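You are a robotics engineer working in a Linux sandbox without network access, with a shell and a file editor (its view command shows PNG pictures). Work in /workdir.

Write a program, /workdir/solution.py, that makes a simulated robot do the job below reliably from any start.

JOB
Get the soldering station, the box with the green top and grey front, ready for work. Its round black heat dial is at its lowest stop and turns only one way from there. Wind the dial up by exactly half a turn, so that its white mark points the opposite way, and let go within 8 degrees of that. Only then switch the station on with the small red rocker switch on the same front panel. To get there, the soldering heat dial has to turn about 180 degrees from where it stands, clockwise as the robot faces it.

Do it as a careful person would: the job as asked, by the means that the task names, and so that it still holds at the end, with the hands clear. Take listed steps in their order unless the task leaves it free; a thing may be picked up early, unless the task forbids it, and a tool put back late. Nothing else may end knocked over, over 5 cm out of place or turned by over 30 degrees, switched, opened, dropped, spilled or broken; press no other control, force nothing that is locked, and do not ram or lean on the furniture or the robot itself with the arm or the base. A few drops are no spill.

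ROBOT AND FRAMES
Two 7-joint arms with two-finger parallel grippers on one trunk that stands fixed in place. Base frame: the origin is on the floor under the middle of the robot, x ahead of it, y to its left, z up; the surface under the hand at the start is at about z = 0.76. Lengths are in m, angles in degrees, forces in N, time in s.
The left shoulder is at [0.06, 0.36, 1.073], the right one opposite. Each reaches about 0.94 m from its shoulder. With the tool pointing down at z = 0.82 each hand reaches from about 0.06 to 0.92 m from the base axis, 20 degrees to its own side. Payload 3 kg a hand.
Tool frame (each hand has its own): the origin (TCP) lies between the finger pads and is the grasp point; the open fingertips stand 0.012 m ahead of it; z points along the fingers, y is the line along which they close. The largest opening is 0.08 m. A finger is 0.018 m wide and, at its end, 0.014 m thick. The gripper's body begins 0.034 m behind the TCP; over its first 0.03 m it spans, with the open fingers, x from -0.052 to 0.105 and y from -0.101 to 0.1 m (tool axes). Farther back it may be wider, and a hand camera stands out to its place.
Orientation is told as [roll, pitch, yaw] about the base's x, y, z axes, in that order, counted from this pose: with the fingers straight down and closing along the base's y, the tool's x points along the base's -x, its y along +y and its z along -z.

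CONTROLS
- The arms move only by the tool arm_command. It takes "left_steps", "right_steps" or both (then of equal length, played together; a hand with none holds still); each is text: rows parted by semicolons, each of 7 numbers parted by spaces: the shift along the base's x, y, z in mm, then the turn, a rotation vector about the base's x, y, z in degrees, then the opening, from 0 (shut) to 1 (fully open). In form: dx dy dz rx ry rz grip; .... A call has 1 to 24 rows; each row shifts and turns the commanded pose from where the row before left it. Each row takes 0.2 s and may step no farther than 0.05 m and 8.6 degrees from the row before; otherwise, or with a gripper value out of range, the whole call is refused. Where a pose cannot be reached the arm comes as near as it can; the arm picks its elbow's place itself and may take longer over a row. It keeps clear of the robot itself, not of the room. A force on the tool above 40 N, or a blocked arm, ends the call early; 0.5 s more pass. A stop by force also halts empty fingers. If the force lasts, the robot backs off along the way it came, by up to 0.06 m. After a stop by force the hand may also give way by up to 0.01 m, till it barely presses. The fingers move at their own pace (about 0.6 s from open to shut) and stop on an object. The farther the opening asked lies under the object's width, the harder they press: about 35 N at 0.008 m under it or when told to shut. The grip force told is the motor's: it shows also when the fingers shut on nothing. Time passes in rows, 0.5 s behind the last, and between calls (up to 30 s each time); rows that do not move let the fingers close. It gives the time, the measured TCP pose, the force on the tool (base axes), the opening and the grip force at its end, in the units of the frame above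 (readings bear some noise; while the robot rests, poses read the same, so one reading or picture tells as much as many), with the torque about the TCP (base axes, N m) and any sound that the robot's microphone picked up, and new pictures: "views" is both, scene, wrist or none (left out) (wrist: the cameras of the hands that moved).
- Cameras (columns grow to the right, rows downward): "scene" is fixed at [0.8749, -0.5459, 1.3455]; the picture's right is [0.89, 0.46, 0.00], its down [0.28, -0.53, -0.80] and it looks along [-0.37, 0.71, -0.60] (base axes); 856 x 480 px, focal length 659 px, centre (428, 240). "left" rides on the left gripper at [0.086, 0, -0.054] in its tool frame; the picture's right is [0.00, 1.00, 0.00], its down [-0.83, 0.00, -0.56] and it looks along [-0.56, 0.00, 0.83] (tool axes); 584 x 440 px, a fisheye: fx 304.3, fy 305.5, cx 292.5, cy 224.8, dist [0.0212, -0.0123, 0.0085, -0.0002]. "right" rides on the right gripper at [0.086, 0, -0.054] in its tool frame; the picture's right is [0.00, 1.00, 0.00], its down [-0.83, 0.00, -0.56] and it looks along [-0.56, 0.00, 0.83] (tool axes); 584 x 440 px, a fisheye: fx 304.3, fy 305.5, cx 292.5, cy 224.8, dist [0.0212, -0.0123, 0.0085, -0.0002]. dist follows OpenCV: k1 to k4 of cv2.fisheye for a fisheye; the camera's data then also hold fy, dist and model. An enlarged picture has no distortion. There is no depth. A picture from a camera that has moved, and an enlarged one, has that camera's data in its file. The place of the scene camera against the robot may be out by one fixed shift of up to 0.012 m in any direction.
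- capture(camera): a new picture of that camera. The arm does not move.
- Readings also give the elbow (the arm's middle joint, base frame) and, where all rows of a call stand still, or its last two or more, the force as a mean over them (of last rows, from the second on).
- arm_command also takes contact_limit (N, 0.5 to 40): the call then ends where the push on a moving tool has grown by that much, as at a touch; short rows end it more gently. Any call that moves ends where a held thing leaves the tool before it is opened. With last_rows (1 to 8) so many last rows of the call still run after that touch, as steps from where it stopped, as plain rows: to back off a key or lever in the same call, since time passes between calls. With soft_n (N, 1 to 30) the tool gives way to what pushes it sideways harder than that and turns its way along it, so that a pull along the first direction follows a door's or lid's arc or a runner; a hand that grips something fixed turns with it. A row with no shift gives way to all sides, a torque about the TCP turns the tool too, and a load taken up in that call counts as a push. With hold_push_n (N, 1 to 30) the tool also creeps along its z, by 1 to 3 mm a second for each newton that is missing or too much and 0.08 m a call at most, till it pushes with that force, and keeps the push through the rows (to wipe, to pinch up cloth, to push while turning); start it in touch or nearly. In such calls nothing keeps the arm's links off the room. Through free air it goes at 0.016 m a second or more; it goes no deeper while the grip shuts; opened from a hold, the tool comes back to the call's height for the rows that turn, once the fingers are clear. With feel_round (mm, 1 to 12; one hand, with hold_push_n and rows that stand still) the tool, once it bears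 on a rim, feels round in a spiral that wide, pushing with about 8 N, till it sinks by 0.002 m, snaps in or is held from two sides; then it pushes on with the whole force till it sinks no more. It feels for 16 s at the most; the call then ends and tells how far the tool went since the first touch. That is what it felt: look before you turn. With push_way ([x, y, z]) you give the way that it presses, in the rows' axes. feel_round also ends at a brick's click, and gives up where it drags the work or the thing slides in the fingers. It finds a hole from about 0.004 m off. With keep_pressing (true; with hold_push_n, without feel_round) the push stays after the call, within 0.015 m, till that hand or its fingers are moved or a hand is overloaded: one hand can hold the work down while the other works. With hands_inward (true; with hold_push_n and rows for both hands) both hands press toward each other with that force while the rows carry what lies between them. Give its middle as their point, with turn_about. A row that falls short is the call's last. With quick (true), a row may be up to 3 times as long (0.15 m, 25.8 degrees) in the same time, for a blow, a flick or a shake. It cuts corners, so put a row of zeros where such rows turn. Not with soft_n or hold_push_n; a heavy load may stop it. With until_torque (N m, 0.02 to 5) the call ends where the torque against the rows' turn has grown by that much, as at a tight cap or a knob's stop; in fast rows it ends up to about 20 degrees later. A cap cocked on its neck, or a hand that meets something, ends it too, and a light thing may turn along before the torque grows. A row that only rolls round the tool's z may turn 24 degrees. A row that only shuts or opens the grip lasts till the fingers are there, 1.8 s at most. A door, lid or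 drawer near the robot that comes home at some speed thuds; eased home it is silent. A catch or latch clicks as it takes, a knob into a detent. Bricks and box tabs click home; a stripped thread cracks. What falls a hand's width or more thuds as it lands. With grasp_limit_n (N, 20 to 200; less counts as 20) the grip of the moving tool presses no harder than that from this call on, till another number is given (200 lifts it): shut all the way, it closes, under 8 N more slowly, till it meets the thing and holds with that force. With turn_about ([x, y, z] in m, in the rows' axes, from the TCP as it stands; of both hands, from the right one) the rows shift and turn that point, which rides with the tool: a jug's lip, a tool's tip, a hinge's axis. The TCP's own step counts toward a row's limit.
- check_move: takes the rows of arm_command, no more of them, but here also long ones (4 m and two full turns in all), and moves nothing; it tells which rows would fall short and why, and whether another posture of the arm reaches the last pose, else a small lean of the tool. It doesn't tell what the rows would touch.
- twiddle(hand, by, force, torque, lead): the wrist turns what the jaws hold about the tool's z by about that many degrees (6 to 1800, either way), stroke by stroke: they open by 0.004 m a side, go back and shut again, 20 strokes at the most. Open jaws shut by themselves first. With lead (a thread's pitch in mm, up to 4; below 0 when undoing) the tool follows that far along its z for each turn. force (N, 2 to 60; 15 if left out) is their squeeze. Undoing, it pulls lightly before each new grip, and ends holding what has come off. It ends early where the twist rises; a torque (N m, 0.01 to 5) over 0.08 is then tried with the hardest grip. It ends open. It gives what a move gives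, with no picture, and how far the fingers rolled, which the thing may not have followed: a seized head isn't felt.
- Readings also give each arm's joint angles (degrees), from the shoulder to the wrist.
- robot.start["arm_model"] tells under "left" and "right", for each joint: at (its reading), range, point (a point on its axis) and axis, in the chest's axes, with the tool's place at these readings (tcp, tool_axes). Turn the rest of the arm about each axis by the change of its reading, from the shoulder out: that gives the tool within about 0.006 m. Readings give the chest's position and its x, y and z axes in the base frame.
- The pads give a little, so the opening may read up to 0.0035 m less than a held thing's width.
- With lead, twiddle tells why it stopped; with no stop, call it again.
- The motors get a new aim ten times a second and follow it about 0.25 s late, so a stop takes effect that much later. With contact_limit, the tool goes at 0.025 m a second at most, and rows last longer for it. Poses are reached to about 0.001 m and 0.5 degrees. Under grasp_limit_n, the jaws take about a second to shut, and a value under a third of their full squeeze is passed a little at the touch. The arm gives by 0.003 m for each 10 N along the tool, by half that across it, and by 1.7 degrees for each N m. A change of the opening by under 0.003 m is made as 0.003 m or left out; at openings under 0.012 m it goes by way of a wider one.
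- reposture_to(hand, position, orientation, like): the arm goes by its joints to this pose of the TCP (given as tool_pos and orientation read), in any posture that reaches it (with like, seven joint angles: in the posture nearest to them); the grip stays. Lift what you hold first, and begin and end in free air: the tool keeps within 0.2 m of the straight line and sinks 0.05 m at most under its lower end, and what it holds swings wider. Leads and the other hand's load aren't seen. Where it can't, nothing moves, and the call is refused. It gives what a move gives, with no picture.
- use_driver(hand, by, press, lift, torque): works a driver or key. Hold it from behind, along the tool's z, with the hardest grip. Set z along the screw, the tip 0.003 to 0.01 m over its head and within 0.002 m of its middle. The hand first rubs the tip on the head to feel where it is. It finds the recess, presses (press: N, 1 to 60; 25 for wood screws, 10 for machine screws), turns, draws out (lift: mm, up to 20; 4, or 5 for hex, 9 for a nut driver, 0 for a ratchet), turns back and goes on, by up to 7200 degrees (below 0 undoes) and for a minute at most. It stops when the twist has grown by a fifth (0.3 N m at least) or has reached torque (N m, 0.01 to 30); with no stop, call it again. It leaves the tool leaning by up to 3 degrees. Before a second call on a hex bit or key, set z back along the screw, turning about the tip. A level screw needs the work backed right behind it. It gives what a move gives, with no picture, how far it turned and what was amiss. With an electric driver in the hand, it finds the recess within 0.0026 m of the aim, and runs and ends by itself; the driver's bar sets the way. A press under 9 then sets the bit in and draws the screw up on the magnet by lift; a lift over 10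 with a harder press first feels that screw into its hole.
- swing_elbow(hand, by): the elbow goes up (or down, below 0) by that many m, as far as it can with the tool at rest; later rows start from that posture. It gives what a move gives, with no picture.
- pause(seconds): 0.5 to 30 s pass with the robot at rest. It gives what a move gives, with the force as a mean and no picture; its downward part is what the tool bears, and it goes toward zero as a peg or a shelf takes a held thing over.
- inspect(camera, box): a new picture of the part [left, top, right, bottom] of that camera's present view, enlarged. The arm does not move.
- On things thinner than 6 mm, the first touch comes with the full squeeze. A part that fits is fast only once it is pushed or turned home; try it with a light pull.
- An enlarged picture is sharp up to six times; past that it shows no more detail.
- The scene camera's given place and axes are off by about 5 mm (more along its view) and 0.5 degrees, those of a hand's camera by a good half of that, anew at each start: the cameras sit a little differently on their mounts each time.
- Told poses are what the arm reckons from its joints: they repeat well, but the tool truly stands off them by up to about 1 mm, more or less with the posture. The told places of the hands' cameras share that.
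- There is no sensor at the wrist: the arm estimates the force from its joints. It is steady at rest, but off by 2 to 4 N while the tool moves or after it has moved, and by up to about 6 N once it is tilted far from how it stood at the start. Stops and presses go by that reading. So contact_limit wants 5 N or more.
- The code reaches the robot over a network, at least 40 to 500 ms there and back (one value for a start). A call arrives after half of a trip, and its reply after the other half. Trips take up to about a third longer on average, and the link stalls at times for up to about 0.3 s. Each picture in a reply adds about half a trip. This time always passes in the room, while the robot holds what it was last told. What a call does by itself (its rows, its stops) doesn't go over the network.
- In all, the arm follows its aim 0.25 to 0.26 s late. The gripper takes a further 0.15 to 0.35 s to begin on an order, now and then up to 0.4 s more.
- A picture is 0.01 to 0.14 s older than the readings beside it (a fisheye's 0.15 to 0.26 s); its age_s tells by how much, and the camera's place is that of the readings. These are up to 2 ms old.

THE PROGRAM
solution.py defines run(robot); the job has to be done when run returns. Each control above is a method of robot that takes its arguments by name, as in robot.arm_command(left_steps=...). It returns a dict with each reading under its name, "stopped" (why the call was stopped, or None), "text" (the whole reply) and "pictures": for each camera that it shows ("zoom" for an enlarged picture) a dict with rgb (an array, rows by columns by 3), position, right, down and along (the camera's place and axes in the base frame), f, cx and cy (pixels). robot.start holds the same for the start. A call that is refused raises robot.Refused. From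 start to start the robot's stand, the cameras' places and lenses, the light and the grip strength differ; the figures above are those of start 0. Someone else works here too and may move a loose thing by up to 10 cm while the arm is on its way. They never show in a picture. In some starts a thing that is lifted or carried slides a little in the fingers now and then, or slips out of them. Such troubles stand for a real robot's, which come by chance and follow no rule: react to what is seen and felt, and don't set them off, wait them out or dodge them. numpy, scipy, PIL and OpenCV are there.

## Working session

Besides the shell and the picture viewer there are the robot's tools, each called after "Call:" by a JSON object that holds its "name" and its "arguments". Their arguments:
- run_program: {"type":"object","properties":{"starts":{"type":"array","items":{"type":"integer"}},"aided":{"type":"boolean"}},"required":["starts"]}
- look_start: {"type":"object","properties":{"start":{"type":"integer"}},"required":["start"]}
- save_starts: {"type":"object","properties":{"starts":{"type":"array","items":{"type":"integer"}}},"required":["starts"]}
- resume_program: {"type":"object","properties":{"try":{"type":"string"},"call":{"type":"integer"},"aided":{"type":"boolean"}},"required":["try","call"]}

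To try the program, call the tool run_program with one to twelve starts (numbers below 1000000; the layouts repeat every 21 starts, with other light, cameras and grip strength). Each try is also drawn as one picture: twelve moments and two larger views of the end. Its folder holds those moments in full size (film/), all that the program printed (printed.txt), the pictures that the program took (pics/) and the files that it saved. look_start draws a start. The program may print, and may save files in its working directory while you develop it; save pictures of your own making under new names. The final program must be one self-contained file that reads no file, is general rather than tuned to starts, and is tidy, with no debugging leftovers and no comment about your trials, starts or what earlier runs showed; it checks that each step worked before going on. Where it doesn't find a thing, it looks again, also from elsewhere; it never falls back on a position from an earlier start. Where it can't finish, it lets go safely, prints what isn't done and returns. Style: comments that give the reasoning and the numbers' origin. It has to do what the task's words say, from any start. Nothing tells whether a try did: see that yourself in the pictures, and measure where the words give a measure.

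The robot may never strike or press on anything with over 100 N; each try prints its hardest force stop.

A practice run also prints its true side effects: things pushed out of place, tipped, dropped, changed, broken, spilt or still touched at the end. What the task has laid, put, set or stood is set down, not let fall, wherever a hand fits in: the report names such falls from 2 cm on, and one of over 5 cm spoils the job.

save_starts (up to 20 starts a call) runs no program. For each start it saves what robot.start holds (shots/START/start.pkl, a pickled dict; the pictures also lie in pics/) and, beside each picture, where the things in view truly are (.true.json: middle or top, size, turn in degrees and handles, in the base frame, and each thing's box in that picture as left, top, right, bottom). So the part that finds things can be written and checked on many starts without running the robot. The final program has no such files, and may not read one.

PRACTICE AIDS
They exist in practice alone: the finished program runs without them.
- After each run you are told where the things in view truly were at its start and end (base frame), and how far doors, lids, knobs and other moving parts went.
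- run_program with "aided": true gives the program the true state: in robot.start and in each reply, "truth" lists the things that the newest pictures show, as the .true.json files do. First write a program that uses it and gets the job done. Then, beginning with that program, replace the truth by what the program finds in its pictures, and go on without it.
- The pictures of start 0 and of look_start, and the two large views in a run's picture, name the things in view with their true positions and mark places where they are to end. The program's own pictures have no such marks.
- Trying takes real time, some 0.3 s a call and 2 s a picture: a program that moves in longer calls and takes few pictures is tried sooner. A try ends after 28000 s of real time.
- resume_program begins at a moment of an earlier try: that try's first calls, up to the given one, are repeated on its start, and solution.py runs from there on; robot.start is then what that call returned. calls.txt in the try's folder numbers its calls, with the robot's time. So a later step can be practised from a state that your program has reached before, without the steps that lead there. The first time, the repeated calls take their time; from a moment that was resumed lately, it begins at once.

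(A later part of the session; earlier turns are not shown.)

Call:
{"name": "run_program", "arguments": {"starts": [2100,2101,2102,2103,2104,2105,2106,2107,2108,2109,2110]}}

```text
start 2100: the program ran to its end; ended at 81 s after 46 calls; force stops 0; side effects: none; picture: runs/016_start2100/film.png
truly, at the start (base frame, m): soldering heat dial middle [0.794, 0.008, 0.793], turned to 0.0 degrees (shut 0.0, open 270.0); soldering station switch middle [0.795, -0.053, 0.786], turned to -24.0 degrees (shut -24.0, open 24.0); soldering iron middle [0.634, -0.15, 0.794], turned 180.0 degrees; soldering iron stand middle [0.642, -0.166, 0.781], turned 180.0 degrees; solder reel middle [0.67, -0.28, 0.774], turned -90.0 degrees; spray bottle trigger middle [0.832, -0.281, 0.985], turned to -0.0 degrees (shut 0.0, open 20.0); spray bottle middle [0.82, -0.315, 0.895], turned -110.0 degrees; cell tester middle [0.615, 0.17, 0.786], turned -90.0 degrees; cell test button middle [0.58, 0.141, 0.784], slid to -0.0 (shut 0.0, open 0.002); white charging case lid middle [0.774, 0.216, 0.863], turned to -0.0 degrees (shut 0.0, open 105.0); precision screwdriver middle [0.546, 0.319, 0.764], turned 76.0 degrees; metal spudger middle [0.572, 0.314, 0.762], turned -102.0 degrees; cleaning brush middle [0.51, 0.331, 0.767], turned -88.0 degrees; length of solder wire middle [0.671, -0.052, 0.76], turned -80.0 degrees; cleaning cloth middle [0.669, 0.304, 0.772], its own corners [[0.633, 0.37, 0.763], [0.628, 0.364, 0.769], [0.611, 0.359, 0.772], [0.633, 0.37, 0.78]], 28% lying open; earbud charging case middle [0.797, 0.222, 0.863], turned 104.0 degrees
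truly, at the end (base frame, m): soldering heat dial middle [0.793, 0.007, 0.793], turned to 178.1 degrees (shut 0.0, open 270.0); soldering station switch middle [0.795, -0.054, 0.795], turned to 23.8 degrees (shut -24.0, open 24.0); alcohol dispenser middle [0.695, 0.05, 0.799], turned -90.0 degrees; soldering iron middle [0.634, -0.15, 0.794], turned 180.0 degrees; length of solder wire middle [0.671, -0.052, 0.76], turned -80.0 degrees; charging circuit board middle [0.61, -0.015, 0.762], turned -82.0 degrees; soldering station middle [0.87, -0.02, 0.805], turned -90.0 degrees; soldering iron stand middle [0.642, -0.166, 0.781], turned 180.0 degrees; charging circuit board middle [0.545, -0.005, 0.762], turned -104.0 degrees; spray bottle trigger middle [0.832, -0.281, 0.985], turned to -0.0 degrees (shut 0.0, open 20.0); cleaning brush middle [0.51, 0.331, 0.767], turned -88.0 degrees; cell test button middle [0.58, 0.141, 0.784], slid to -0.0 (shut 0.0, open 0.002); cell tester middle [0.615, 0.17, 0.786], turned -90.0 degrees; precision screwdriver middle [0.546, 0.319, 0.764], turned 76.0 degrees; white charging case lid middle [0.774, 0.216, 0.863], turned to -0.0 degrees (shut 0.0, open 105.0); silicone ear tip middle [0.53, 0.09, 0.763], turned -98.0 degrees
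truly, parts that move: soldering heat dial turns from 0 (shut) to 270 (open) degrees: 0 at the start, 0 to 178.1 on the way, 178.1 at the end; soldering station switch turns from -24 (shut) to 24 (open) degrees: -24 at the start, -24 to 23.8 on the way, 23.8 at the end; spray bottle trigger turns from 0 (shut) to 20 (open) degrees: -0 at the start, -0 to -0 on the way, -0 at the end; cell test button slides from 0 (shut) to 2 (open) mm: -0 at the start, -0 to -0 on the way, -0 at the end; white charging case lid turns from 0 (shut) to 105 (open) degrees: -0 at the start, -0 to -0 on the way, -0 at the end; pliers handle turns from 0 (shut) to 25 (open) degrees: -0 at the start, -0 to -0 on the way, -0 at the end
The dial is wound up by 177.7 degrees and the station is on.

start 2101: the program ran to its end; ended at 82 s after 46 calls; force stops 0; side effects: none; picture: runs/016_start2101/film.png
truly, at the start (base frame, m): soldering heat dial middle [0.794, 0.058, 0.793], turned to 0.0 degrees (shut 0.0, open 270.0); soldering station switch middle [0.795, -0.003, 0.786], turned to -24.0 degrees (shut -24.0, open 24.0); cell test button middle [0.58, 0.191, 0.784], slid to -0.0 (shut 0.0, open 0.002); cell tester middle [0.615, 0.22, 0.786], turned -90.0 degrees; precision screwdriver middle [0.546, 0.369, 0.764], turned 76.0 degrees; silicone ear tip middle [0.53, 0.14, 0.763], turned -98.0 degrees; cleaning brush middle [0.51, 0.381, 0.767], turned -88.0 degrees; soldering iron middle [0.634, -0.1, 0.794], turned 180.0 degrees; soldering iron stand middle [0.642, -0.116, 0.781], turned 180.0 degrees; metal spudger middle [0.572, 0.364, 0.762], turned -102.0 degrees; solder reel middle [0.67, -0.23, 0.774], turned -90.0 degrees; cleaning cloth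 middle [0.669, 0.354, 0.772], its own corners [[0.633, 0.42, 0.763], [0.628, 0.414, 0.769], [0.611, 0.409, 0.772], [0.633, 0.42, 0.78]], 28% lying open; white charging case lid middle [0.774, 0.266, 0.863], turned to -0.0 degrees (shut 0.0, open 105.0); alcohol dispenser middle [0.695, 0.1, 0.799], turned -90.0 degrees; charging circuit board middle [0.545, 0.045, 0.762], turned -104.0 degrees; earbud charging case middle [0.797, 0.272, 0.863], turned 104.0 degrees
truly, at the end (base frame, m): soldering heat dial middle [0.794, 0.058, 0.793], turned to 177.8 degrees (shut 0.0, open 270.0); soldering station switch middle [0.795, -0.003, 0.795], turned to 24.0 degrees (shut -24.0, open 24.0); alcohol dispenser middle [0.695, 0.1, 0.799], turned -90.0 degrees; soldering iron middle [0.634, -0.1, 0.794], turned 180.0 degrees; length of solder wire middle [0.671, -0.002, 0.76], turned -80.0 degrees; charging circuit board middle [0.61, 0.035, 0.762], turned -82.0 degrees; soldering station middle [0.87, 0.03, 0.805], turned -90.0 degrees; soldering iron stand middle [0.642, -0.116, 0.781], turned 180.0 degrees; charging circuit board middle [0.545, 0.045, 0.762], turned -104.0 degrees; spray bottle trigger middle [0.832, -0.231, 0.985], turned to -0.0 degrees (shut 0.0, open 20.0); cleaning brush middle [0.51, 0.381, 0.767], turned -88.0 degrees; cell test button middle [0.58, 0.191, 0.784], slid to -0.0 (shut 0.0, open 0.002); precision screwdriver middle [0.546, 0.369, 0.764], turned 76.0 degrees; cell tester middle [0.615, 0.22, 0.786], turned -90.0 degrees; white charging case lid middle [0.774, 0.266, 0.863], turned to -0.0 degrees (shut 0.0, open 105.0); silicone ear tip middle [0.53, 0.14, 0.763], turned -98.0 degrees
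truly, parts that move: soldering heat dial turns from 0 (shut) to 270 (open) degrees: 0 at the start, 0 to 177.8 on the way, 177.8 at the end; soldering station switch turns from -24 (shut) to 24 (open) degrees: -24 at the start, -24 to 24 on the way, 24 at the end; cell test button slides from 0 (shut) to 2 (open) mm: -0 at the start, -0 to -0 on the way, -0 at the end; white charging case lid turns from 0 (shut) to 105 (open) degrees: -0 at the start, -0 to -0 on the way, -0 at the end; spray bottle trigger turns from 0 (shut) to 20 (open) degrees: -0 at the start, -0 to -0 on the way, -0 at the end
The dial is wound up by 177.1 degrees and the station is on.

start 2102: the program ran to its end; ended at 91 s after 46 calls; force stops 0; side effects: none; picture: runs/016_start2102/film.png
truly, at the start (base frame, m): soldering heat dial middle [0.844, 0.008, 0.793], turned to 0.0 degrees (shut 0.0, open 270.0); soldering station switch middle [0.845, -0.053, 0.786], turned to -24.0 degrees (shut -24.0, open 24.0); cell test button middle [0.63, 0.141, 0.784], slid to -0.0 (shut 0.0, open 0.002); cell tester middle [0.665, 0.17, 0.786], turned -90.0 degrees; precision screwdriver middle [0.596, 0.319, 0.764], turned 76.0 degrees; cleaning brush middle [0.56, 0.331, 0.767], turned -88.0 degrees; metal spudger middle [0.622, 0.314, 0.762], turned -102.0 degrees; silicone ear tip middle [0.58, 0.09, 0.763], turned -98.0 degrees; white charging case lid middle [0.824, 0.216, 0.863], turned to -0.0 degrees (shut 0.0, open 105.0); cleaning cloth middle [0.719, 0.304, 0.772], its own corners [[0.683, 0.37, 0.763], [0.678, 0.364, 0.769], [0.661, 0.359, 0.772], [0.683, 0.37, 0.78]], 28% lying open; earbud charging case middle [0.847, 0.222, 0.863], turned 104.0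 degrees; white earbud middle [0.682, 0.386, 0.767], turned 162.0 degrees; alcohol dispenser middle [0.745, 0.05, 0.799], turned -90.0 degrees; silicone ear tip middle [0.676, 0.401, 0.765], turned 162.0 degrees; charging circuit board middle [0.595, -0.005, 0.762], turned -104.0 degrees; soldering iron stand middle [0.692, -0.166, 0.781], turned 180.0 degrees
truly, at the end (base frame, m): soldering heat dial middle [0.844, 0.008, 0.793], turned to 179.8 degrees (shut 0.0, open 270.0); soldering station switch middle [0.845, -0.053, 0.795], turned to 23.9 degrees (shut -24.0, open 24.0); alcohol dispenser middle [0.745, 0.05, 0.799], turned -90.0 degrees; soldering iron middle [0.684, -0.15, 0.794], turned 180.0 degrees; length of solder wire middle [0.721, -0.052, 0.76], turned -80.0 degrees; charging circuit board middle [0.66, -0.015, 0.762], turned -82.0 degrees; soldering station middle [0.92, -0.02, 0.805], turned -90.0 degrees; soldering iron stand middle [0.692, -0.166, 0.781], turned 180.0 degrees; charging circuit board middle [0.595, -0.005, 0.762], turned -104.0 degrees; spray bottle trigger middle [0.882, -0.281, 0.985], turned to -0.0 degrees (shut 0.0, open 20.0); cell test button middle [0.63, 0.141, 0.784], slid to -0.0 (shut 0.0, open 0.002); cleaning brush middle [0.56, 0.331, 0.767], turned -88.0 degrees; cell tester middle [0.665, 0.17, 0.786], turned -90.0 degrees; white charging case lid middle [0.824, 0.216, 0.863], turned to -0.0 degrees (shut 0.0, open 105.0); silicone ear tip middle [0.58, 0.09, 0.763], turned -98.0 degrees; precision screwdriver middle [0.596, 0.319, 0.764], turned 76.0 degrees
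truly, parts that move: soldering heat dial turns from 0 (shut) to 270 (open) degrees: 0 at the start, 0 to 179.8 on the way, 179.8 at the end; soldering station switch turns from -24 (shut) to 24 (open) degrees: -24 at the start, -24 to 23.9 on the way, 23.9 at the end; cell test button slides from 0 (shut) to 2 (open) mm: -0 at the start, -0 to -0 on the way, -0 at the end; white charging case lid turns from 0 (shut) to 105 (open) degrees: -0 at the start, -0 to -0 on the way, -0 at the end; pliers handle turns from 0 (shut) to 25 (open) degrees: -0 at the start, -0 to -0 on the way, -0 at the end; spray bottle trigger turns from 0 (shut) to 20 (open) degrees: -0 at the start, -0 to -0 on the way, -0 at the end
The dial is wound up by 179.5 degrees and the station is on.

start 2103: the program ran to its end; ended at 86 s after 46 calls; force stops 0; side effects: none; picture: runs/016_start2103/film.png
truly, at the start (base frame, m): soldering heat dial middle [0.794, 0.008, 0.793], turned to 0.0 degrees (shut 0.0, open 270.0); soldering station switch middle [0.795, -0.053, 0.786], turned to -24.0 degrees (shut -24.0, open 24.0); soldering iron stand middle [0.642, -0.166, 0.781], turned -180.0 degrees; solder reel middle [0.67, -0.28, 0.774], turned -90.0 degrees; soldering iron middle [0.634, -0.15, 0.794], turned -180.0 degrees; cell tester middle [0.615, 0.17, 0.786], turned -90.0 degrees; cell test button middle [0.58, 0.141, 0.784], slid to -0.0 (shut 0.0, open 0.002); finished repairs tray middle [0.59, -0.41, 0.774], turned -90.0 degrees; white charging case lid middle [0.774, 0.216, 0.863], turned to -0.0 degrees (shut 0.0, open 105.0); silicone ear tip middle [0.53, 0.09, 0.763], turned -98.0 degrees; earbud charging case middle [0.797, 0.222,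 0.863], turned 104.0 degrees; precision screwdriver middle [0.546, 0.319, 0.764], turned 76.0 degrees; alcohol dispenser middle [0.695, 0.05, 0.799], turned -90.0 degrees; metal spudger middle [0.572, 0.315, 0.762], turned -102.0 degrees; cleaning cloth middle [0.669, 0.304, 0.772], its own corners [[0.633, 0.37, 0.763], [0.628, 0.364, 0.769], [0.611, 0.359, 0.772], [0.633, 0.37, 0.78]], 28% lying open; cleaning brush middle [0.51, 0.331, 0.767], turned -88.0 degrees
truly, at the end (base frame, m): soldering heat dial middle [0.794, 0.008, 0.793], turned to 180.3 degrees (shut 0.0, open 270.0); soldering station switch middle [0.795, -0.053, 0.795], turned to 24.0 degrees (shut -24.0, open 24.0); alcohol dispenser middle [0.695, 0.05, 0.799], turned -90.0 degrees; soldering iron middle [0.634, -0.15, 0.794], turned -180.0 degrees; length of solder wire middle [0.671, -0.051, 0.76], turned -80.0 degrees; charging circuit board middle [0.61, -0.015, 0.762], turned -82.0 degrees; soldering station middle [0.87, -0.02, 0.805], turned -90.0 degrees; soldering iron stand middle [0.642, -0.166, 0.781], turned -180.0 degrees; charging circuit board middle [0.545, -0.005, 0.762], turned -104.0 degrees; spray bottle trigger middle [0.833, -0.281, 0.985], turned to -0.0 degrees (shut 0.0, open 20.0); cleaning brush middle [0.51, 0.331, 0.767], turned -88.0 degrees; cell test button middle [0.58, 0.141, 0.784], slid to -0.0 (shut 0.0, open 0.002); cell tester middle [0.615, 0.17, 0.786], turned -90.0 degrees; white charging case lid middle [0.774, 0.216, 0.863], turned to -0.0 degrees (shut 0.0, open 105.0); precision screwdriver middle [0.546, 0.319, 0.764], turned 76.0 degrees; silicone ear tip middle [0.53, 0.09, 0.763], turned -98.0 degrees
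truly, parts that move: soldering heat dial turns from 0 (shut) to 270 (open) degrees: 0 at the start, 0 to 180.3 on the way, 180.3 at the end; soldering station switch turns from -24 (shut) to 24 (open) degrees: -24 at the start, -24 to 24 on the way, 24 at the end; cell test button slides from 0 (shut) to 2 (open) mm: -0 at the start, -0 to -0 on the way, -0 at the end; white charging case lid turns from 0 (shut) to 105 (open) degrees: -0 at the start, -0 to -0 on the way, -0 at the end; spray bottle trigger turns from 0 (shut) to 20 (open) degrees: -0 at the start, -0 to -0 on the way, -0 at the end
The dial is wound up by 180.1 degrees and the station is on.

start 2104: the program ran to its end; ended at 84 s after 46 calls; force stops 0; side effects: none; picture: runs/016_start2104/film.png
truly, at the start (base frame, m): soldering heat dial middle [0.794, 0.058, 0.793], turned to 0.0 degrees (shut 0.0, open 270.0); soldering station switch middle [0.795, -0.003, 0.786], turned to -24.0 degrees (shut -24.0, open 24.0); solder reel middle [0.67, -0.23, 0.774], turned -90.0 degrees; soldering iron middle [0.634, -0.1, 0.794], turned -180.0 degrees; soldering iron stand middle [0.642, -0.116, 0.781], turned -180.0 degrees; finished repairs tray middle [0.59, -0.36, 0.774], turned -90.0 degrees; cell test button middle [0.58, 0.191, 0.784], slid to -0.0 (shut 0.0, open 0.002); spray bottle trigger middle [0.833, -0.231, 0.985], turned to -0.0 degrees (shut 0.0, open 20.0); silicone ear tip middle [0.53, 0.14, 0.763], turned -98.0 degrees; cell tester middle [0.615, 0.22, 0.786], turned -90.0 degrees; spray bottle middle [0.82, -0.265, 0.895], turned -110.0 degrees; length of solder wire middle [0.671, -0.001, 0.76], turned -80.0 degrees; precision screwdriver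 middle [0.546, 0.369, 0.764], turned 76.0 degrees; cleaning brush middle [0.51, 0.381, 0.767], turned -88.0 degrees; charging circuit board middle [0.545, 0.045, 0.762], turned -104.0 degrees; charging circuit board middle [0.61, 0.035, 0.762], turned -82.0 degrees
truly, at the end (base frame, m): soldering heat dial middle [0.793, 0.058, 0.793], turned to 182.1 degrees (shut 0.0, open 270.0); soldering station switch middle [0.795, -0.003, 0.795], turned to 24.0 degrees (shut -24.0, open 24.0); alcohol dispenser middle [0.695, 0.1, 0.799], turned -90.0 degrees; soldering iron middle [0.634, -0.1, 0.794], turned -180.0 degrees; length of solder wire middle [0.671, -0.001, 0.76], turned -80.0 degrees; charging circuit board middle [0.61, 0.035, 0.762], turned -82.0 degrees; soldering station middle [0.87, 0.03, 0.805], turned -90.0 degrees; soldering iron stand middle [0.642, -0.116, 0.781], turned -180.0 degrees; charging circuit board middle [0.545, 0.045, 0.762], turned -104.0 degrees; spray bottle trigger middle [0.833, -0.231, 0.985], turned to -0.0 degrees (shut 0.0, open 20.0); cleaning brush middle [0.51, 0.381, 0.767], turned -88.0 degrees; cell test button middle [0.58, 0.191, 0.784], slid to -0.0 (shut 0.0, open 0.002); precision screwdriver middle [0.546, 0.369, 0.764], turned 76.0 degrees; cell tester middle [0.615, 0.22, 0.786], turned -90.0 degrees; silicone ear tip middle [0.53, 0.14, 0.763], turned -98.0 degrees; white charging case lid middle [0.774, 0.266, 0.863], turned to -0.0 degrees (shut 0.0, open 105.0)
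truly, parts that move: soldering heat dial turns from 0 (shut) to 270 (open) degrees: 0 at the start, 0 to 182.1 on the way, 182.1 at the end; soldering station switch turns from -24 (shut) to 24 (open) degrees: -24 at the start, -24 to 24 on the way, 24 at the end; cell test button slides from 0 (shut) to 2 (open) mm: -0 at the start, -0 to -0 on the way, -0 at the end; spray bottle trigger turns from 0 (shut) to 20 (open) degrees: -0 at the start, -0 to -0 on the way, -0 at the end; white charging case lid turns from 0 (shut) to 105 (open) degrees: -0 at the start, -0 to -0 on the way, -0 at the end
The dial is wound up by 181.4 degrees and the station is on.

start 2105: the program ran to its end; ended at 97 s after 46 calls; force stops 0; side effects: none; picture: runs/016_start2105/film.png
truly, at the start (base frame, m): soldering heat dial middle [0.844, 0.008, 0.793], turned to 0.0 degrees (shut 0.0, open 270.0); soldering station switch middle [0.845, -0.053, 0.786], turned to -24.0 degrees (shut -24.0, open 24.0); cleaning brush middle [0.56, 0.331, 0.767], turned -88.0 degrees; precision screwdriver middle [0.596, 0.319, 0.764], turned 76.0 degrees; metal spudger middle [0.622, 0.315, 0.762], turned -102.0 degrees; cell test button middle [0.63, 0.141, 0.784], slid to -0.0 (shut 0.0, open 0.002); cell tester middle [0.665, 0.17, 0.786], turned -90.0 degrees; white earbud middle [0.682, 0.386, 0.767], turned 162.0 degrees; silicone ear tip middle [0.58, 0.09, 0.763], turned -98.0 degrees; cleaning cloth middle [0.719, 0.304, 0.772], its own corners [[0.683, 0.37, 0.763], [0.678, 0.364, 0.769], [0.661, 0.359, 0.772], [0.683, 0.37, 0.78]], 28% lying open; silicone ear tip middle [0.676, 0.401, 0.765], turned 162.0 degrees; soldering iron middle [0.684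, -0.15, 0.794], turned -180.0 degrees; spray bottle trigger middle [0.883, -0.281, 0.985], turned to -0.0 degrees (shut 0.0, open 20.0); soldering iron stand middle [0.692, -0.166, 0.781], turned -180.0 degrees; pliers handle middle [0.665, 0.456, 0.765], turned to -0.0 degrees (shut 0.0, open 25.0); solder reel middle [0.72, -0.28, 0.774], turned -90.0 degrees
truly, at the end (base frame, m): soldering heat dial middle [0.844, 0.008, 0.793], turned to 180.9 degrees (shut 0.0, open 270.0); soldering station switch middle [0.845, -0.053, 0.795], turned to 24.0 degrees (shut -24.0, open 24.0); alcohol dispenser middle [0.745, 0.05, 0.799], turned -90.0 degrees; soldering iron middle [0.684, -0.15, 0.794], turned -180.0 degrees; length of solder wire middle [0.721, -0.051, 0.76], turned -80.0 degrees; charging circuit board middle [0.66, -0.015, 0.762], turned -82.0 degrees; soldering station middle [0.92, -0.02, 0.805], turned -90.0 degrees; soldering iron stand middle [0.692, -0.166, 0.781], turned -180.0 degrees; charging circuit board middle [0.595, -0.005, 0.762], turned -104.0 degrees; spray bottle trigger middle [0.883, -0.281, 0.985], turned to -0.0 degrees (shut 0.0, open 20.0); cell test button middle [0.63, 0.141, 0.784], slid to -0.0 (shut 0.0, open 0.002); cleaning brush middle [0.56, 0.331, 0.767], turned -88.0 degrees; cell tester middle [0.665, 0.17, 0.786], turned -90.0 degrees; white charging case lid middle [0.824, 0.216, 0.863], turned to -0.0 degrees (shut 0.0, open 105.0); silicone ear tip middle [0.58, 0.09, 0.763], turned -98.0 degrees; precision screwdriver middle [0.596, 0.319, 0.764], turned 76.0 degrees
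truly, parts that move: soldering heat dial turns from 0 (shut) to 270 (open) degrees: 0 at the start, 0 to 180.9 on the way, 180.9 at the end; soldering station switch turns from -24 (shut) to 24 (open) degrees: -24 at the start, -24 to 24 on the way, 24 at the end; cell test button slides from 0 (shut) to 2 (open) mm: -0 at the start, -0 to -0 on the way, -0 at the end; spray bottle trigger turns from 0 (shut) to 20 (open) degrees: -0 at the start, -0 to -0 on the way, -0 at the end; pliers handle turns from 0 (shut) to 25 (open) degrees: -0 at the start, -0 to -0 on the way, -0 at the end; white charging case lid turns from 0 (shut) to 105 (open) degrees: -0 at the start, -0 to -0 on the way, -0 at the end
The dial is wound up by 180.9 degrees and the station is on.

start 2106: the program ran to its end; ended at 86 s after 46 calls; force stops 0; side effects: none; picture: runs/016_start2106/film.png
truly, at the start (base frame, m): soldering heat dial middle [0.794, 0.008, 0.793], turned to 0.0 degrees (shut 0.0, open 270.0); soldering station switch middle [0.795, -0.053, 0.786], turned to -24.0 degrees (shut -24.0, open 24.0); cell test button middle [0.58, 0.141, 0.784], slid to -0.0 (shut 0.0, open 0.002); cell tester middle [0.615, 0.17, 0.786], turned -90.0 degrees; silicone ear tip middle [0.53, 0.09, 0.763], turned -98.0 degrees; soldering iron stand middle [0.642, -0.166, 0.781], turned -180.0 degrees; soldering iron middle [0.634, -0.15, 0.794], turned -180.0 degrees; precision screwdriver middle [0.546, 0.319, 0.764], turned 76.0 degrees; solder reel middle [0.67, -0.28, 0.774], turned -90.0 degrees; cleaning brush middle [0.51, 0.331, 0.767], turned -88.0 degrees; metal spudger middle [0.572, 0.315, 0.762], turned -102.0 degrees; charging circuit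 board middle [0.545, -0.005, 0.762], turned -104.0 degrees; white charging case lid middle [0.774, 0.216, 0.863], turned to -0.0 degrees (shut 0.0, open 105.0); alcohol dispenser middle [0.695, 0.05, 0.799], turned -90.0 degrees; finished repairs tray middle [0.59, -0.41, 0.774], turned -90.0 degrees; cleaning cloth middle [0.669, 0.304, 0.772], its own corners [[0.633, 0.37, 0.763], [0.628, 0.364, 0.769], [0.611, 0.359, 0.772], [0.633, 0.37, 0.78]], 28% lying open
truly, at the end (base frame, m): soldering heat dial middle [0.794, 0.008, 0.793], turned to 181.5 degrees (shut 0.0, open 270.0); soldering station switch middle [0.795, -0.053, 0.795], turned to 24.0 degrees (shut -24.0, open 24.0); alcohol dispenser middle [0.695, 0.05, 0.799], turned -90.0 degrees; soldering iron middle [0.634, -0.15, 0.794], turned -180.0 degrees; length of solder wire middle [0.671, -0.051, 0.76], turned -80.0 degrees; charging circuit board middle [0.61, -0.015, 0.762], turned -82.0 degrees; soldering station middle [0.87, -0.02, 0.805], turned -90.0 degrees; soldering iron stand middle [0.642, -0.166, 0.781], turned -180.0 degrees; charging circuit board middle [0.545, -0.005, 0.762], turned -104.0 degrees; spray bottle trigger middle [0.833, -0.281, 0.985], turned to -0.0 degrees (shut 0.0, open 20.0); cleaning brush middle [0.51, 0.331, 0.767], turned -88.0 degrees; cell test button middle [0.58, 0.141, 0.784], slid to -0.0 (shut 0.0, open 0.002); cell tester middle [0.615, 0.17, 0.786], turned -90.0 degrees; precision screwdriver middle [0.546, 0.319, 0.764], turned 76.0 degrees; white charging case lid middle [0.774, 0.216, 0.863], turned to -0.0 degrees (shut 0.0, open 105.0); silicone ear tip middle [0.53, 0.09, 0.763], turned -98.0 degrees
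truly, parts that move: soldering heat dial turns from 0 (shut) to 270 (open) degrees: 0 at the start, 0 to 181.5 on the way, 181.5 at the end; soldering station switch turns from -24 (shut) to 24 (open) degrees: -24 at the start, -24 to 24 on the way, 24 at the end; cell test button slides from 0 (shut) to 2 (open) mm: -0 at the start, -0 to -0 on the way, -0 at the end; white charging case lid turns from 0 (shut) to 105 (open) degrees: -0 at the start, -0 to -0 on the way, -0 at the end; pliers handle turns from 0 (shut) to 25 (open) degrees: -0 at the start, -0 to -0 on the way, -0 at the end; spray bottle trigger turns from 0 (shut) to 20 (open) degrees: -0 at the start, -0 to -0 on the way, -0 at the end
The dial is wound up by 181.0 degrees and the station is on.

start 2107: the program ran to its end; ended at 82 s after 46 calls; force stops 0; side effects: none; picture: runs/016_start2107/film.png
truly, at the start (base frame, m): soldering heat dial middle [0.794, 0.058, 0.793], turned to 0.0 degrees (shut 0.0, open 270.0); soldering station switch middle [0.795, -0.003, 0.786], turned to -24.0 degrees (shut -24.0, open 24.0); cell tester middle [0.615, 0.22, 0.786], turned -90.0 degrees; cell test button middle [0.58, 0.191, 0.784], slid to -0.0 (shut 0.0, open 0.002); solder reel middle [0.67, -0.23, 0.774], turned -90.0 degrees; white charging case lid middle [0.774, 0.266, 0.863], turned to -0.0 degrees (shut 0.0, open 105.0); finished repairs tray middle [0.59, -0.36, 0.774], turned -90.0 degrees; precision screwdriver middle [0.546, 0.369, 0.764], turned 76.0 degrees; cleaning cloth middle [0.669, 0.354, 0.772], its own corners [[0.633, 0.42, 0.763], [0.628, 0.414, 0.769], [0.611, 0.409, 0.772], [0.633, 0.42, 0.78]], 28% lying open; metal spudger middle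 [0.572, 0.364, 0.762], turned -102.0 degrees; silicone ear tip middle [0.53, 0.14, 0.763], turned -98.0 degrees; earbud charging case middle [0.797, 0.272, 0.863], turned 104.0 degrees; soldering iron stand middle [0.642, -0.116, 0.781], turned 180.0 degrees; cleaning brush middle [0.51, 0.381, 0.767], turned -88.0 degrees; alcohol dispenser middle [0.695, 0.1, 0.799], turned -90.0 degrees; soldering iron middle [0.634, -0.1, 0.794], turned 180.0 degrees
truly, at the end (base frame, m): soldering heat dial middle [0.794, 0.058, 0.793], turned to 181.5 degrees (shut 0.0, open 270.0); soldering station switch middle [0.795, -0.003, 0.795], turned to 24.0 degrees (shut -24.0, open 24.0); alcohol dispenser middle [0.695, 0.1, 0.799], turned -90.0 degrees; soldering iron middle [0.634, -0.1, 0.794], turned 180.0 degrees; length of solder wire middle [0.671, -0.002, 0.76], turned -80.0 degrees; charging circuit board middle [0.61, 0.035, 0.762], turned -82.0 degrees; soldering station middle [0.87, 0.03, 0.805], turned -90.0 degrees; soldering iron stand middle [0.642, -0.116, 0.781], turned 180.0 degrees; charging circuit board middle [0.545, 0.045, 0.762], turned -104.0 degrees; cleaning brush middle [0.51, 0.381, 0.767], turned -88.0 degrees; spray bottle trigger middle [0.832, -0.231, 0.985], turned to -0.0 degrees (shut 0.0, open 20.0); cell test button middle [0.58, 0.191, 0.784], slid to -0.0 (shut 0.0, open 0.002); precision screwdriver middle [0.546, 0.369, 0.764], turned 76.0 degrees; cell tester middle [0.615, 0.22, 0.786], turned -90.0 degrees; silicone ear tip middle [0.53, 0.14, 0.763], turned -98.0 degrees; white charging case lid middle [0.774, 0.266, 0.863], turned to -0.0 degrees (shut 0.0, open 105.0)
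truly, parts that move: soldering heat dial turns from 0 (shut) to 270 (open) degrees: 0 at the start, 0 to 181.5 on the way, 181.5 at the end; soldering station switch turns from -24 (shut) to 24 (open) degrees: -24 at the start, -24 to 24 on the way, 24 at the end; cell test button slides from 0 (shut) to 2 (open) mm: -0 at the start, -0 to -0 on the way, -0 at the end; white charging case lid turns from 0 (shut) to 105 (open) degrees: -0 at the start, -0 to -0 on the way, -0 at the end; spray bottle trigger turns from 0 (shut) to 20 (open) degrees: -0 at the start, -0 to -0 on the way, -0 at the end
The dial is wound up by 181.0 degrees and the station is on.

start 2108: the program ran to its end; ended at 101 s after 50 calls; force stops 0; side effects: none; picture: runs/016_start2108/film.png
truly, at the start (base frame, m): soldering heat dial middle [0.794, -0.042, 0.793], turned to 0.0 degrees (shut 0.0, open 270.0); soldering station switch middle [0.795, -0.103, 0.786], turned to -24.0 degrees (shut -24.0, open 24.0); soldering iron stand middle [0.642, -0.216, 0.781], turned 180.0 degrees; soldering iron middle [0.634, -0.2, 0.794], turned 180.0 degrees; solder reel middle [0.67, -0.33, 0.774], turned -90.0 degrees; precision screwdriver middle [0.546, 0.269, 0.764], turned 76.0 degrees; finished repairs tray middle [0.59, -0.46, 0.774], turned -90.0 degrees; cell tester middle [0.615, 0.12, 0.786], turned -90.0 degrees; cleaning brush middle [0.51, 0.281, 0.767], turned -88.0 degrees; metal spudger middle [0.572, 0.264, 0.762], turned -102.0 degrees; white charging case lid middle [0.774, 0.166, 0.863], turned to -0.0 degrees (shut 0.0, open 105.0); cell test button middle [0.58, 0.091, 0.784], slid to -0.0 (shut 0.0, open 0.002); cleaning cloth middle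 [0.669, 0.254, 0.772], its own corners [[0.633, 0.32, 0.763], [0.628, 0.314, 0.769], [0.611, 0.309, 0.772], [0.633, 0.32, 0.78]], 28% lying open; white earbud middle [0.632, 0.336, 0.767], turned 162.0 degrees; earbud charging case middle [0.797, 0.172, 0.863], turned 104.0 degrees; silicone ear tip middle [0.626, 0.351, 0.765], turned 162.0 degrees
truly, at the end (base frame, m): soldering heat dial middle [0.794, -0.042, 0.793], turned to 181.0 degrees (shut 0.0, open 270.0); soldering station switch middle [0.795, -0.103, 0.795], turned to 23.8 degrees (shut -24.0, open 24.0); alcohol dispenser middle [0.695, 0.0, 0.799], turned -90.0 degrees; soldering iron middle [0.634, -0.2, 0.794], turned 180.0 degrees; length of solder wire middle [0.671, -0.102, 0.76], turned -80.0 degrees; charging circuit board middle [0.61, -0.065, 0.762], turned -82.0 degrees; soldering station middle [0.87, -0.07, 0.805], turned -90.0 degrees; soldering iron stand middle [0.642, -0.216, 0.781], turned 180.0 degrees; charging circuit board middle [0.545, -0.055, 0.762], turned -104.0 degrees; spray bottle trigger middle [0.832, -0.331, 0.985], turned to -0.0 degrees (shut 0.0, open 20.0); cell test button middle [0.58, 0.091, 0.784], slid to -0.0 (shut 0.0, open 0.002); cell tester middle [0.615, 0.12, 0.786], turned -90.0 degrees; white charging case lid middle [0.774, 0.166, 0.863], turned to -0.0 degrees (shut 0.0, open 105.0); silicone ear tip middle [0.53, 0.04, 0.763], turned -98.0 degrees; cleaning brush middle [0.51, 0.281, 0.767], turned -88.0 degrees; earbud charging case middle [0.797, 0.172, 0.863], turned 104.0 degrees
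truly, parts that move: soldering heat dial turns from 0 (shut) to 270 (open) degrees: 0 at the start, 0 to 186.4 on the way, 181 at the end; soldering station switch turns from -24 (shut) to 24 (open) degrees: -24 at the start, -24 to 23.8 on the way, 23.8 at the end; white charging case lid turns from 0 (shut) to 105 (open) degrees: -0 at the start, -0 to -0 on the way, -0 at the end; cell test button slides from 0 (shut) to 2 (open) mm: -0 at the start, -0 to -0 on the way, -0 at the end; pliers handle turns from 0 (shut) to 25 (open) degrees: -0 at the start, -0 to -0 on the way, -0 at the end; spray bottle trigger turns from 0 (shut) to 20 (open) degrees: -0 at the start, -0 to -0 on the way, -0 at the end
The dial is wound up by 180.4 degrees and the station is on.

start 2109: the program ran to its end; ended at 99 s after 48 calls; force stops 0; side effects: none; picture: runs/016_start2109/film.png
truly, at the start (base frame, m): soldering heat dial middle [0.794, 0.008, 0.793], turned to 0.0 degrees (shut 0.0, open 270.0); soldering station switch middle [0.795, -0.053, 0.786], turned to -24.0 degrees (shut -24.0, open 24.0); cell tester middle [0.615, 0.17, 0.786], turned -90.0 degrees; white charging case lid middle [0.774, 0.216, 0.863], turned to -0.0 degrees (shut 0.0, open 105.0); cell test button middle [0.58, 0.141, 0.784], slid to -0.0 (shut 0.0, open 0.002); earbud charging case middle [0.797, 0.222, 0.863], turned 104.0 degrees; alcohol dispenser middle [0.695, 0.05, 0.799], turned -90.0 degrees; solder reel middle [0.67, -0.28, 0.774], turned -90.0 degrees; soldering iron stand middle [0.642, -0.166, 0.781], turned 180.0 degrees; soldering iron middle [0.634, -0.15, 0.794], turned 180.0 degrees; silicone ear tip middle [0.53, 0.09, 0.763],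 turned -98.0 degrees; cleaning cloth middle [0.669, 0.304, 0.772], its own corners [[0.633, 0.37, 0.763], [0.628, 0.364, 0.769], [0.611, 0.359, 0.772], [0.633, 0.37, 0.78]], 28% lying open; finished repairs tray middle [0.59, -0.41, 0.774], turned -90.0 degrees; precision screwdriver middle [0.546, 0.319, 0.764], turned 76.0 degrees; metal spudger middle [0.572, 0.314, 0.762], turned -102.0 degrees; spray bottle trigger middle [0.832, -0.281, 0.985], turned to -0.0 degrees (shut 0.0, open 20.0)
truly, at the end (base frame, m): soldering heat dial middle [0.794, 0.008, 0.793], turned to 178.5 degrees (shut 0.0, open 270.0); soldering station switch middle [0.795, -0.053, 0.795], turned to 24.0 degrees (shut -24.0, open 24.0); alcohol dispenser middle [0.695, 0.05, 0.799], turned -90.0 degrees; soldering iron middle [0.634, -0.15, 0.794], turned 180.0 degrees; length of solder wire middle [0.671, -0.052, 0.76], turned -80.0 degrees; charging circuit board middle [0.61, -0.015, 0.762], turned -82.0 degrees; soldering station middle [0.87, -0.02, 0.805], turned -90.0 degrees; soldering iron stand middle [0.642, -0.166, 0.781], turned 180.0 degrees; charging circuit board middle [0.545, -0.005, 0.762], turned -104.0 degrees; spray bottle trigger middle [0.832, -0.281, 0.985], turned to -0.0 degrees (shut 0.0, open 20.0); cleaning brush middle [0.51, 0.331, 0.767], turned -88.0 degrees; cell test button middle [0.58, 0.141, 0.784], slid to -0.0 (shut 0.0, open 0.002); cell tester middle [0.615, 0.17, 0.786], turned -90.0 degrees; white charging case lid middle [0.774, 0.216, 0.863], turned to -0.0 degrees (shut 0.0, open 105.0); precision screwdriver middle [0.546, 0.319, 0.764], turned 76.0 degrees; silicone ear tip middle [0.53, 0.09, 0.763], turned -98.0 degrees
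truly, parts that move: soldering heat dial turns from 0 (shut) to 270 (open) degrees: 0 at the start, 0 to 178.5 on the way, 178.5 at the end; soldering station switch turns from -24 (shut) to 24 (open) degrees: -24 at the start, -24 to 24 on the way, 24 at the end; white charging case lid turns from 0 (shut) to 105 (open) degrees: -0 at the start, -0 to -0 on the way, -0 at the end; cell test button slides from 0 (shut) to 2 (open) mm: -0 at the start, -0 to -0 on the way, -0 at the end; spray bottle trigger turns from 0 (shut) to 20 (open) degrees: -0 at the start, -0 to -0 on the way, -0 at the end; pliers handle turns from 0 (shut) to 25 (open) degrees: -0 at the start, -0 to -0 on the way, -0 at the end
The dial is wound up by 177.8 degrees and the station is on.

start 2110: the program ran to its end; ended at 97 s after 46 calls; force stops 0; side effects: none; picture: runs/016_start2110/film.png
truly, at the start (base frame, m): soldering heat dial middle [0.794, 0.058, 0.793], turned to 0.0 degrees (shut 0.0, open 270.0); soldering station switch middle [0.795, -0.003, 0.786], turned to -24.0 degrees (shut -24.0, open 24.0); cell tester middle [0.615, 0.22, 0.786], turned -90.0 degrees; white charging case lid middle [0.774, 0.266, 0.863], turned to -0.0 degrees (shut 0.0, open 105.0); cell test button middle [0.58, 0.191, 0.784], slid to -0.0 (shut 0.0, open 0.002); earbud charging case middle [0.797, 0.272, 0.863], turned 104.0 degrees; cleaning cloth middle [0.669, 0.354, 0.772], its own corners [[0.633, 0.42, 0.763], [0.628, 0.414, 0.769], [0.611, 0.409, 0.772], [0.633, 0.42, 0.78]], 28% lying open; precision screwdriver middle [0.546, 0.369, 0.764], turned 76.0 degrees; metal spudger middle [0.572, 0.364, 0.762], turned -102.0 degrees; spray bottle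 trigger middle [0.832, -0.231, 0.985], turned to -0.0 degrees (shut 0.0, open 20.0); soldering iron middle [0.634, -0.1, 0.794], turned 180.0 degrees; cleaning brush middle [0.51, 0.381, 0.767], turned -88.0 degrees; silicone ear tip middle [0.53, 0.14, 0.763], turned -98.0 degrees; alcohol dispenser middle [0.695, 0.1, 0.799], turned -90.0 degrees; soldering iron stand middle [0.642, -0.116, 0.781], turned 180.0 degrees; solder reel middle [0.67, -0.23, 0.774], turned -90.0 degrees
truly, at the end (base frame, m): soldering heat dial middle [0.794, 0.058, 0.793], turned to 179.6 degrees (shut 0.0, open 270.0); soldering station switch middle [0.795, -0.003, 0.795], turned to 24.0 degrees (shut -24.0, open 24.0); alcohol dispenser middle [0.695, 0.1, 0.799], turned -90.0 degrees; soldering iron middle [0.634, -0.1, 0.794], turned 180.0 degrees; length of solder wire middle [0.671, -0.002, 0.76], turned -80.0 degrees; charging circuit board middle [0.61, 0.035, 0.762], turned -82.0 degrees; soldering station middle [0.87, 0.03, 0.805], turned -90.0 degrees; soldering iron stand middle [0.642, -0.116, 0.781], turned 180.0 degrees; charging circuit board middle [0.545, 0.045, 0.762], turned -104.0 degrees; cleaning brush middle [0.51, 0.381, 0.767], turned -88.0 degrees; cell test button middle [0.58, 0.191, 0.784], slid to -0.0 (shut 0.0, open 0.002); spray bottle trigger middle [0.832, -0.231, 0.985], turned to -0.0 degrees (shut 0.0, open 20.0); precision screwdriver middle [0.546, 0.369, 0.764], turned 76.0 degrees; cell tester middle [0.615, 0.22, 0.786], turned -90.0 degrees; white charging case lid middle [0.774, 0.266, 0.863], turned to -0.0 degrees (shut 0.0, open 105.0); silicone ear tip middle [0.53, 0.14, 0.763], turned -98.0 degrees
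truly, parts that move: soldering heat dial turns from 0 (shut) to 270 (open) degrees: 0 at the start, 0 to 179.6 on the way, 179.6 at the end; soldering station switch turns from -24 (shut) to 24 (open) degrees: -24 at the start, -24 to 24 on the way, 24 at the end; white charging case lid turns from 0 (shut) to 105 (open) degrees: -0 at the start, -0 to -0 on the way, -0 at the end; cell test button slides from 0 (shut) to 2 (open) mm: -0 at the start, -0 to -0 on the way, -0 at the end; spray bottle trigger turns from 0 (shut) to 20 (open) degrees: -0 at the start, -0 to -0 on the way, -0 at the end
The dial is wound up by 178.9 degrees and the station is on.
```

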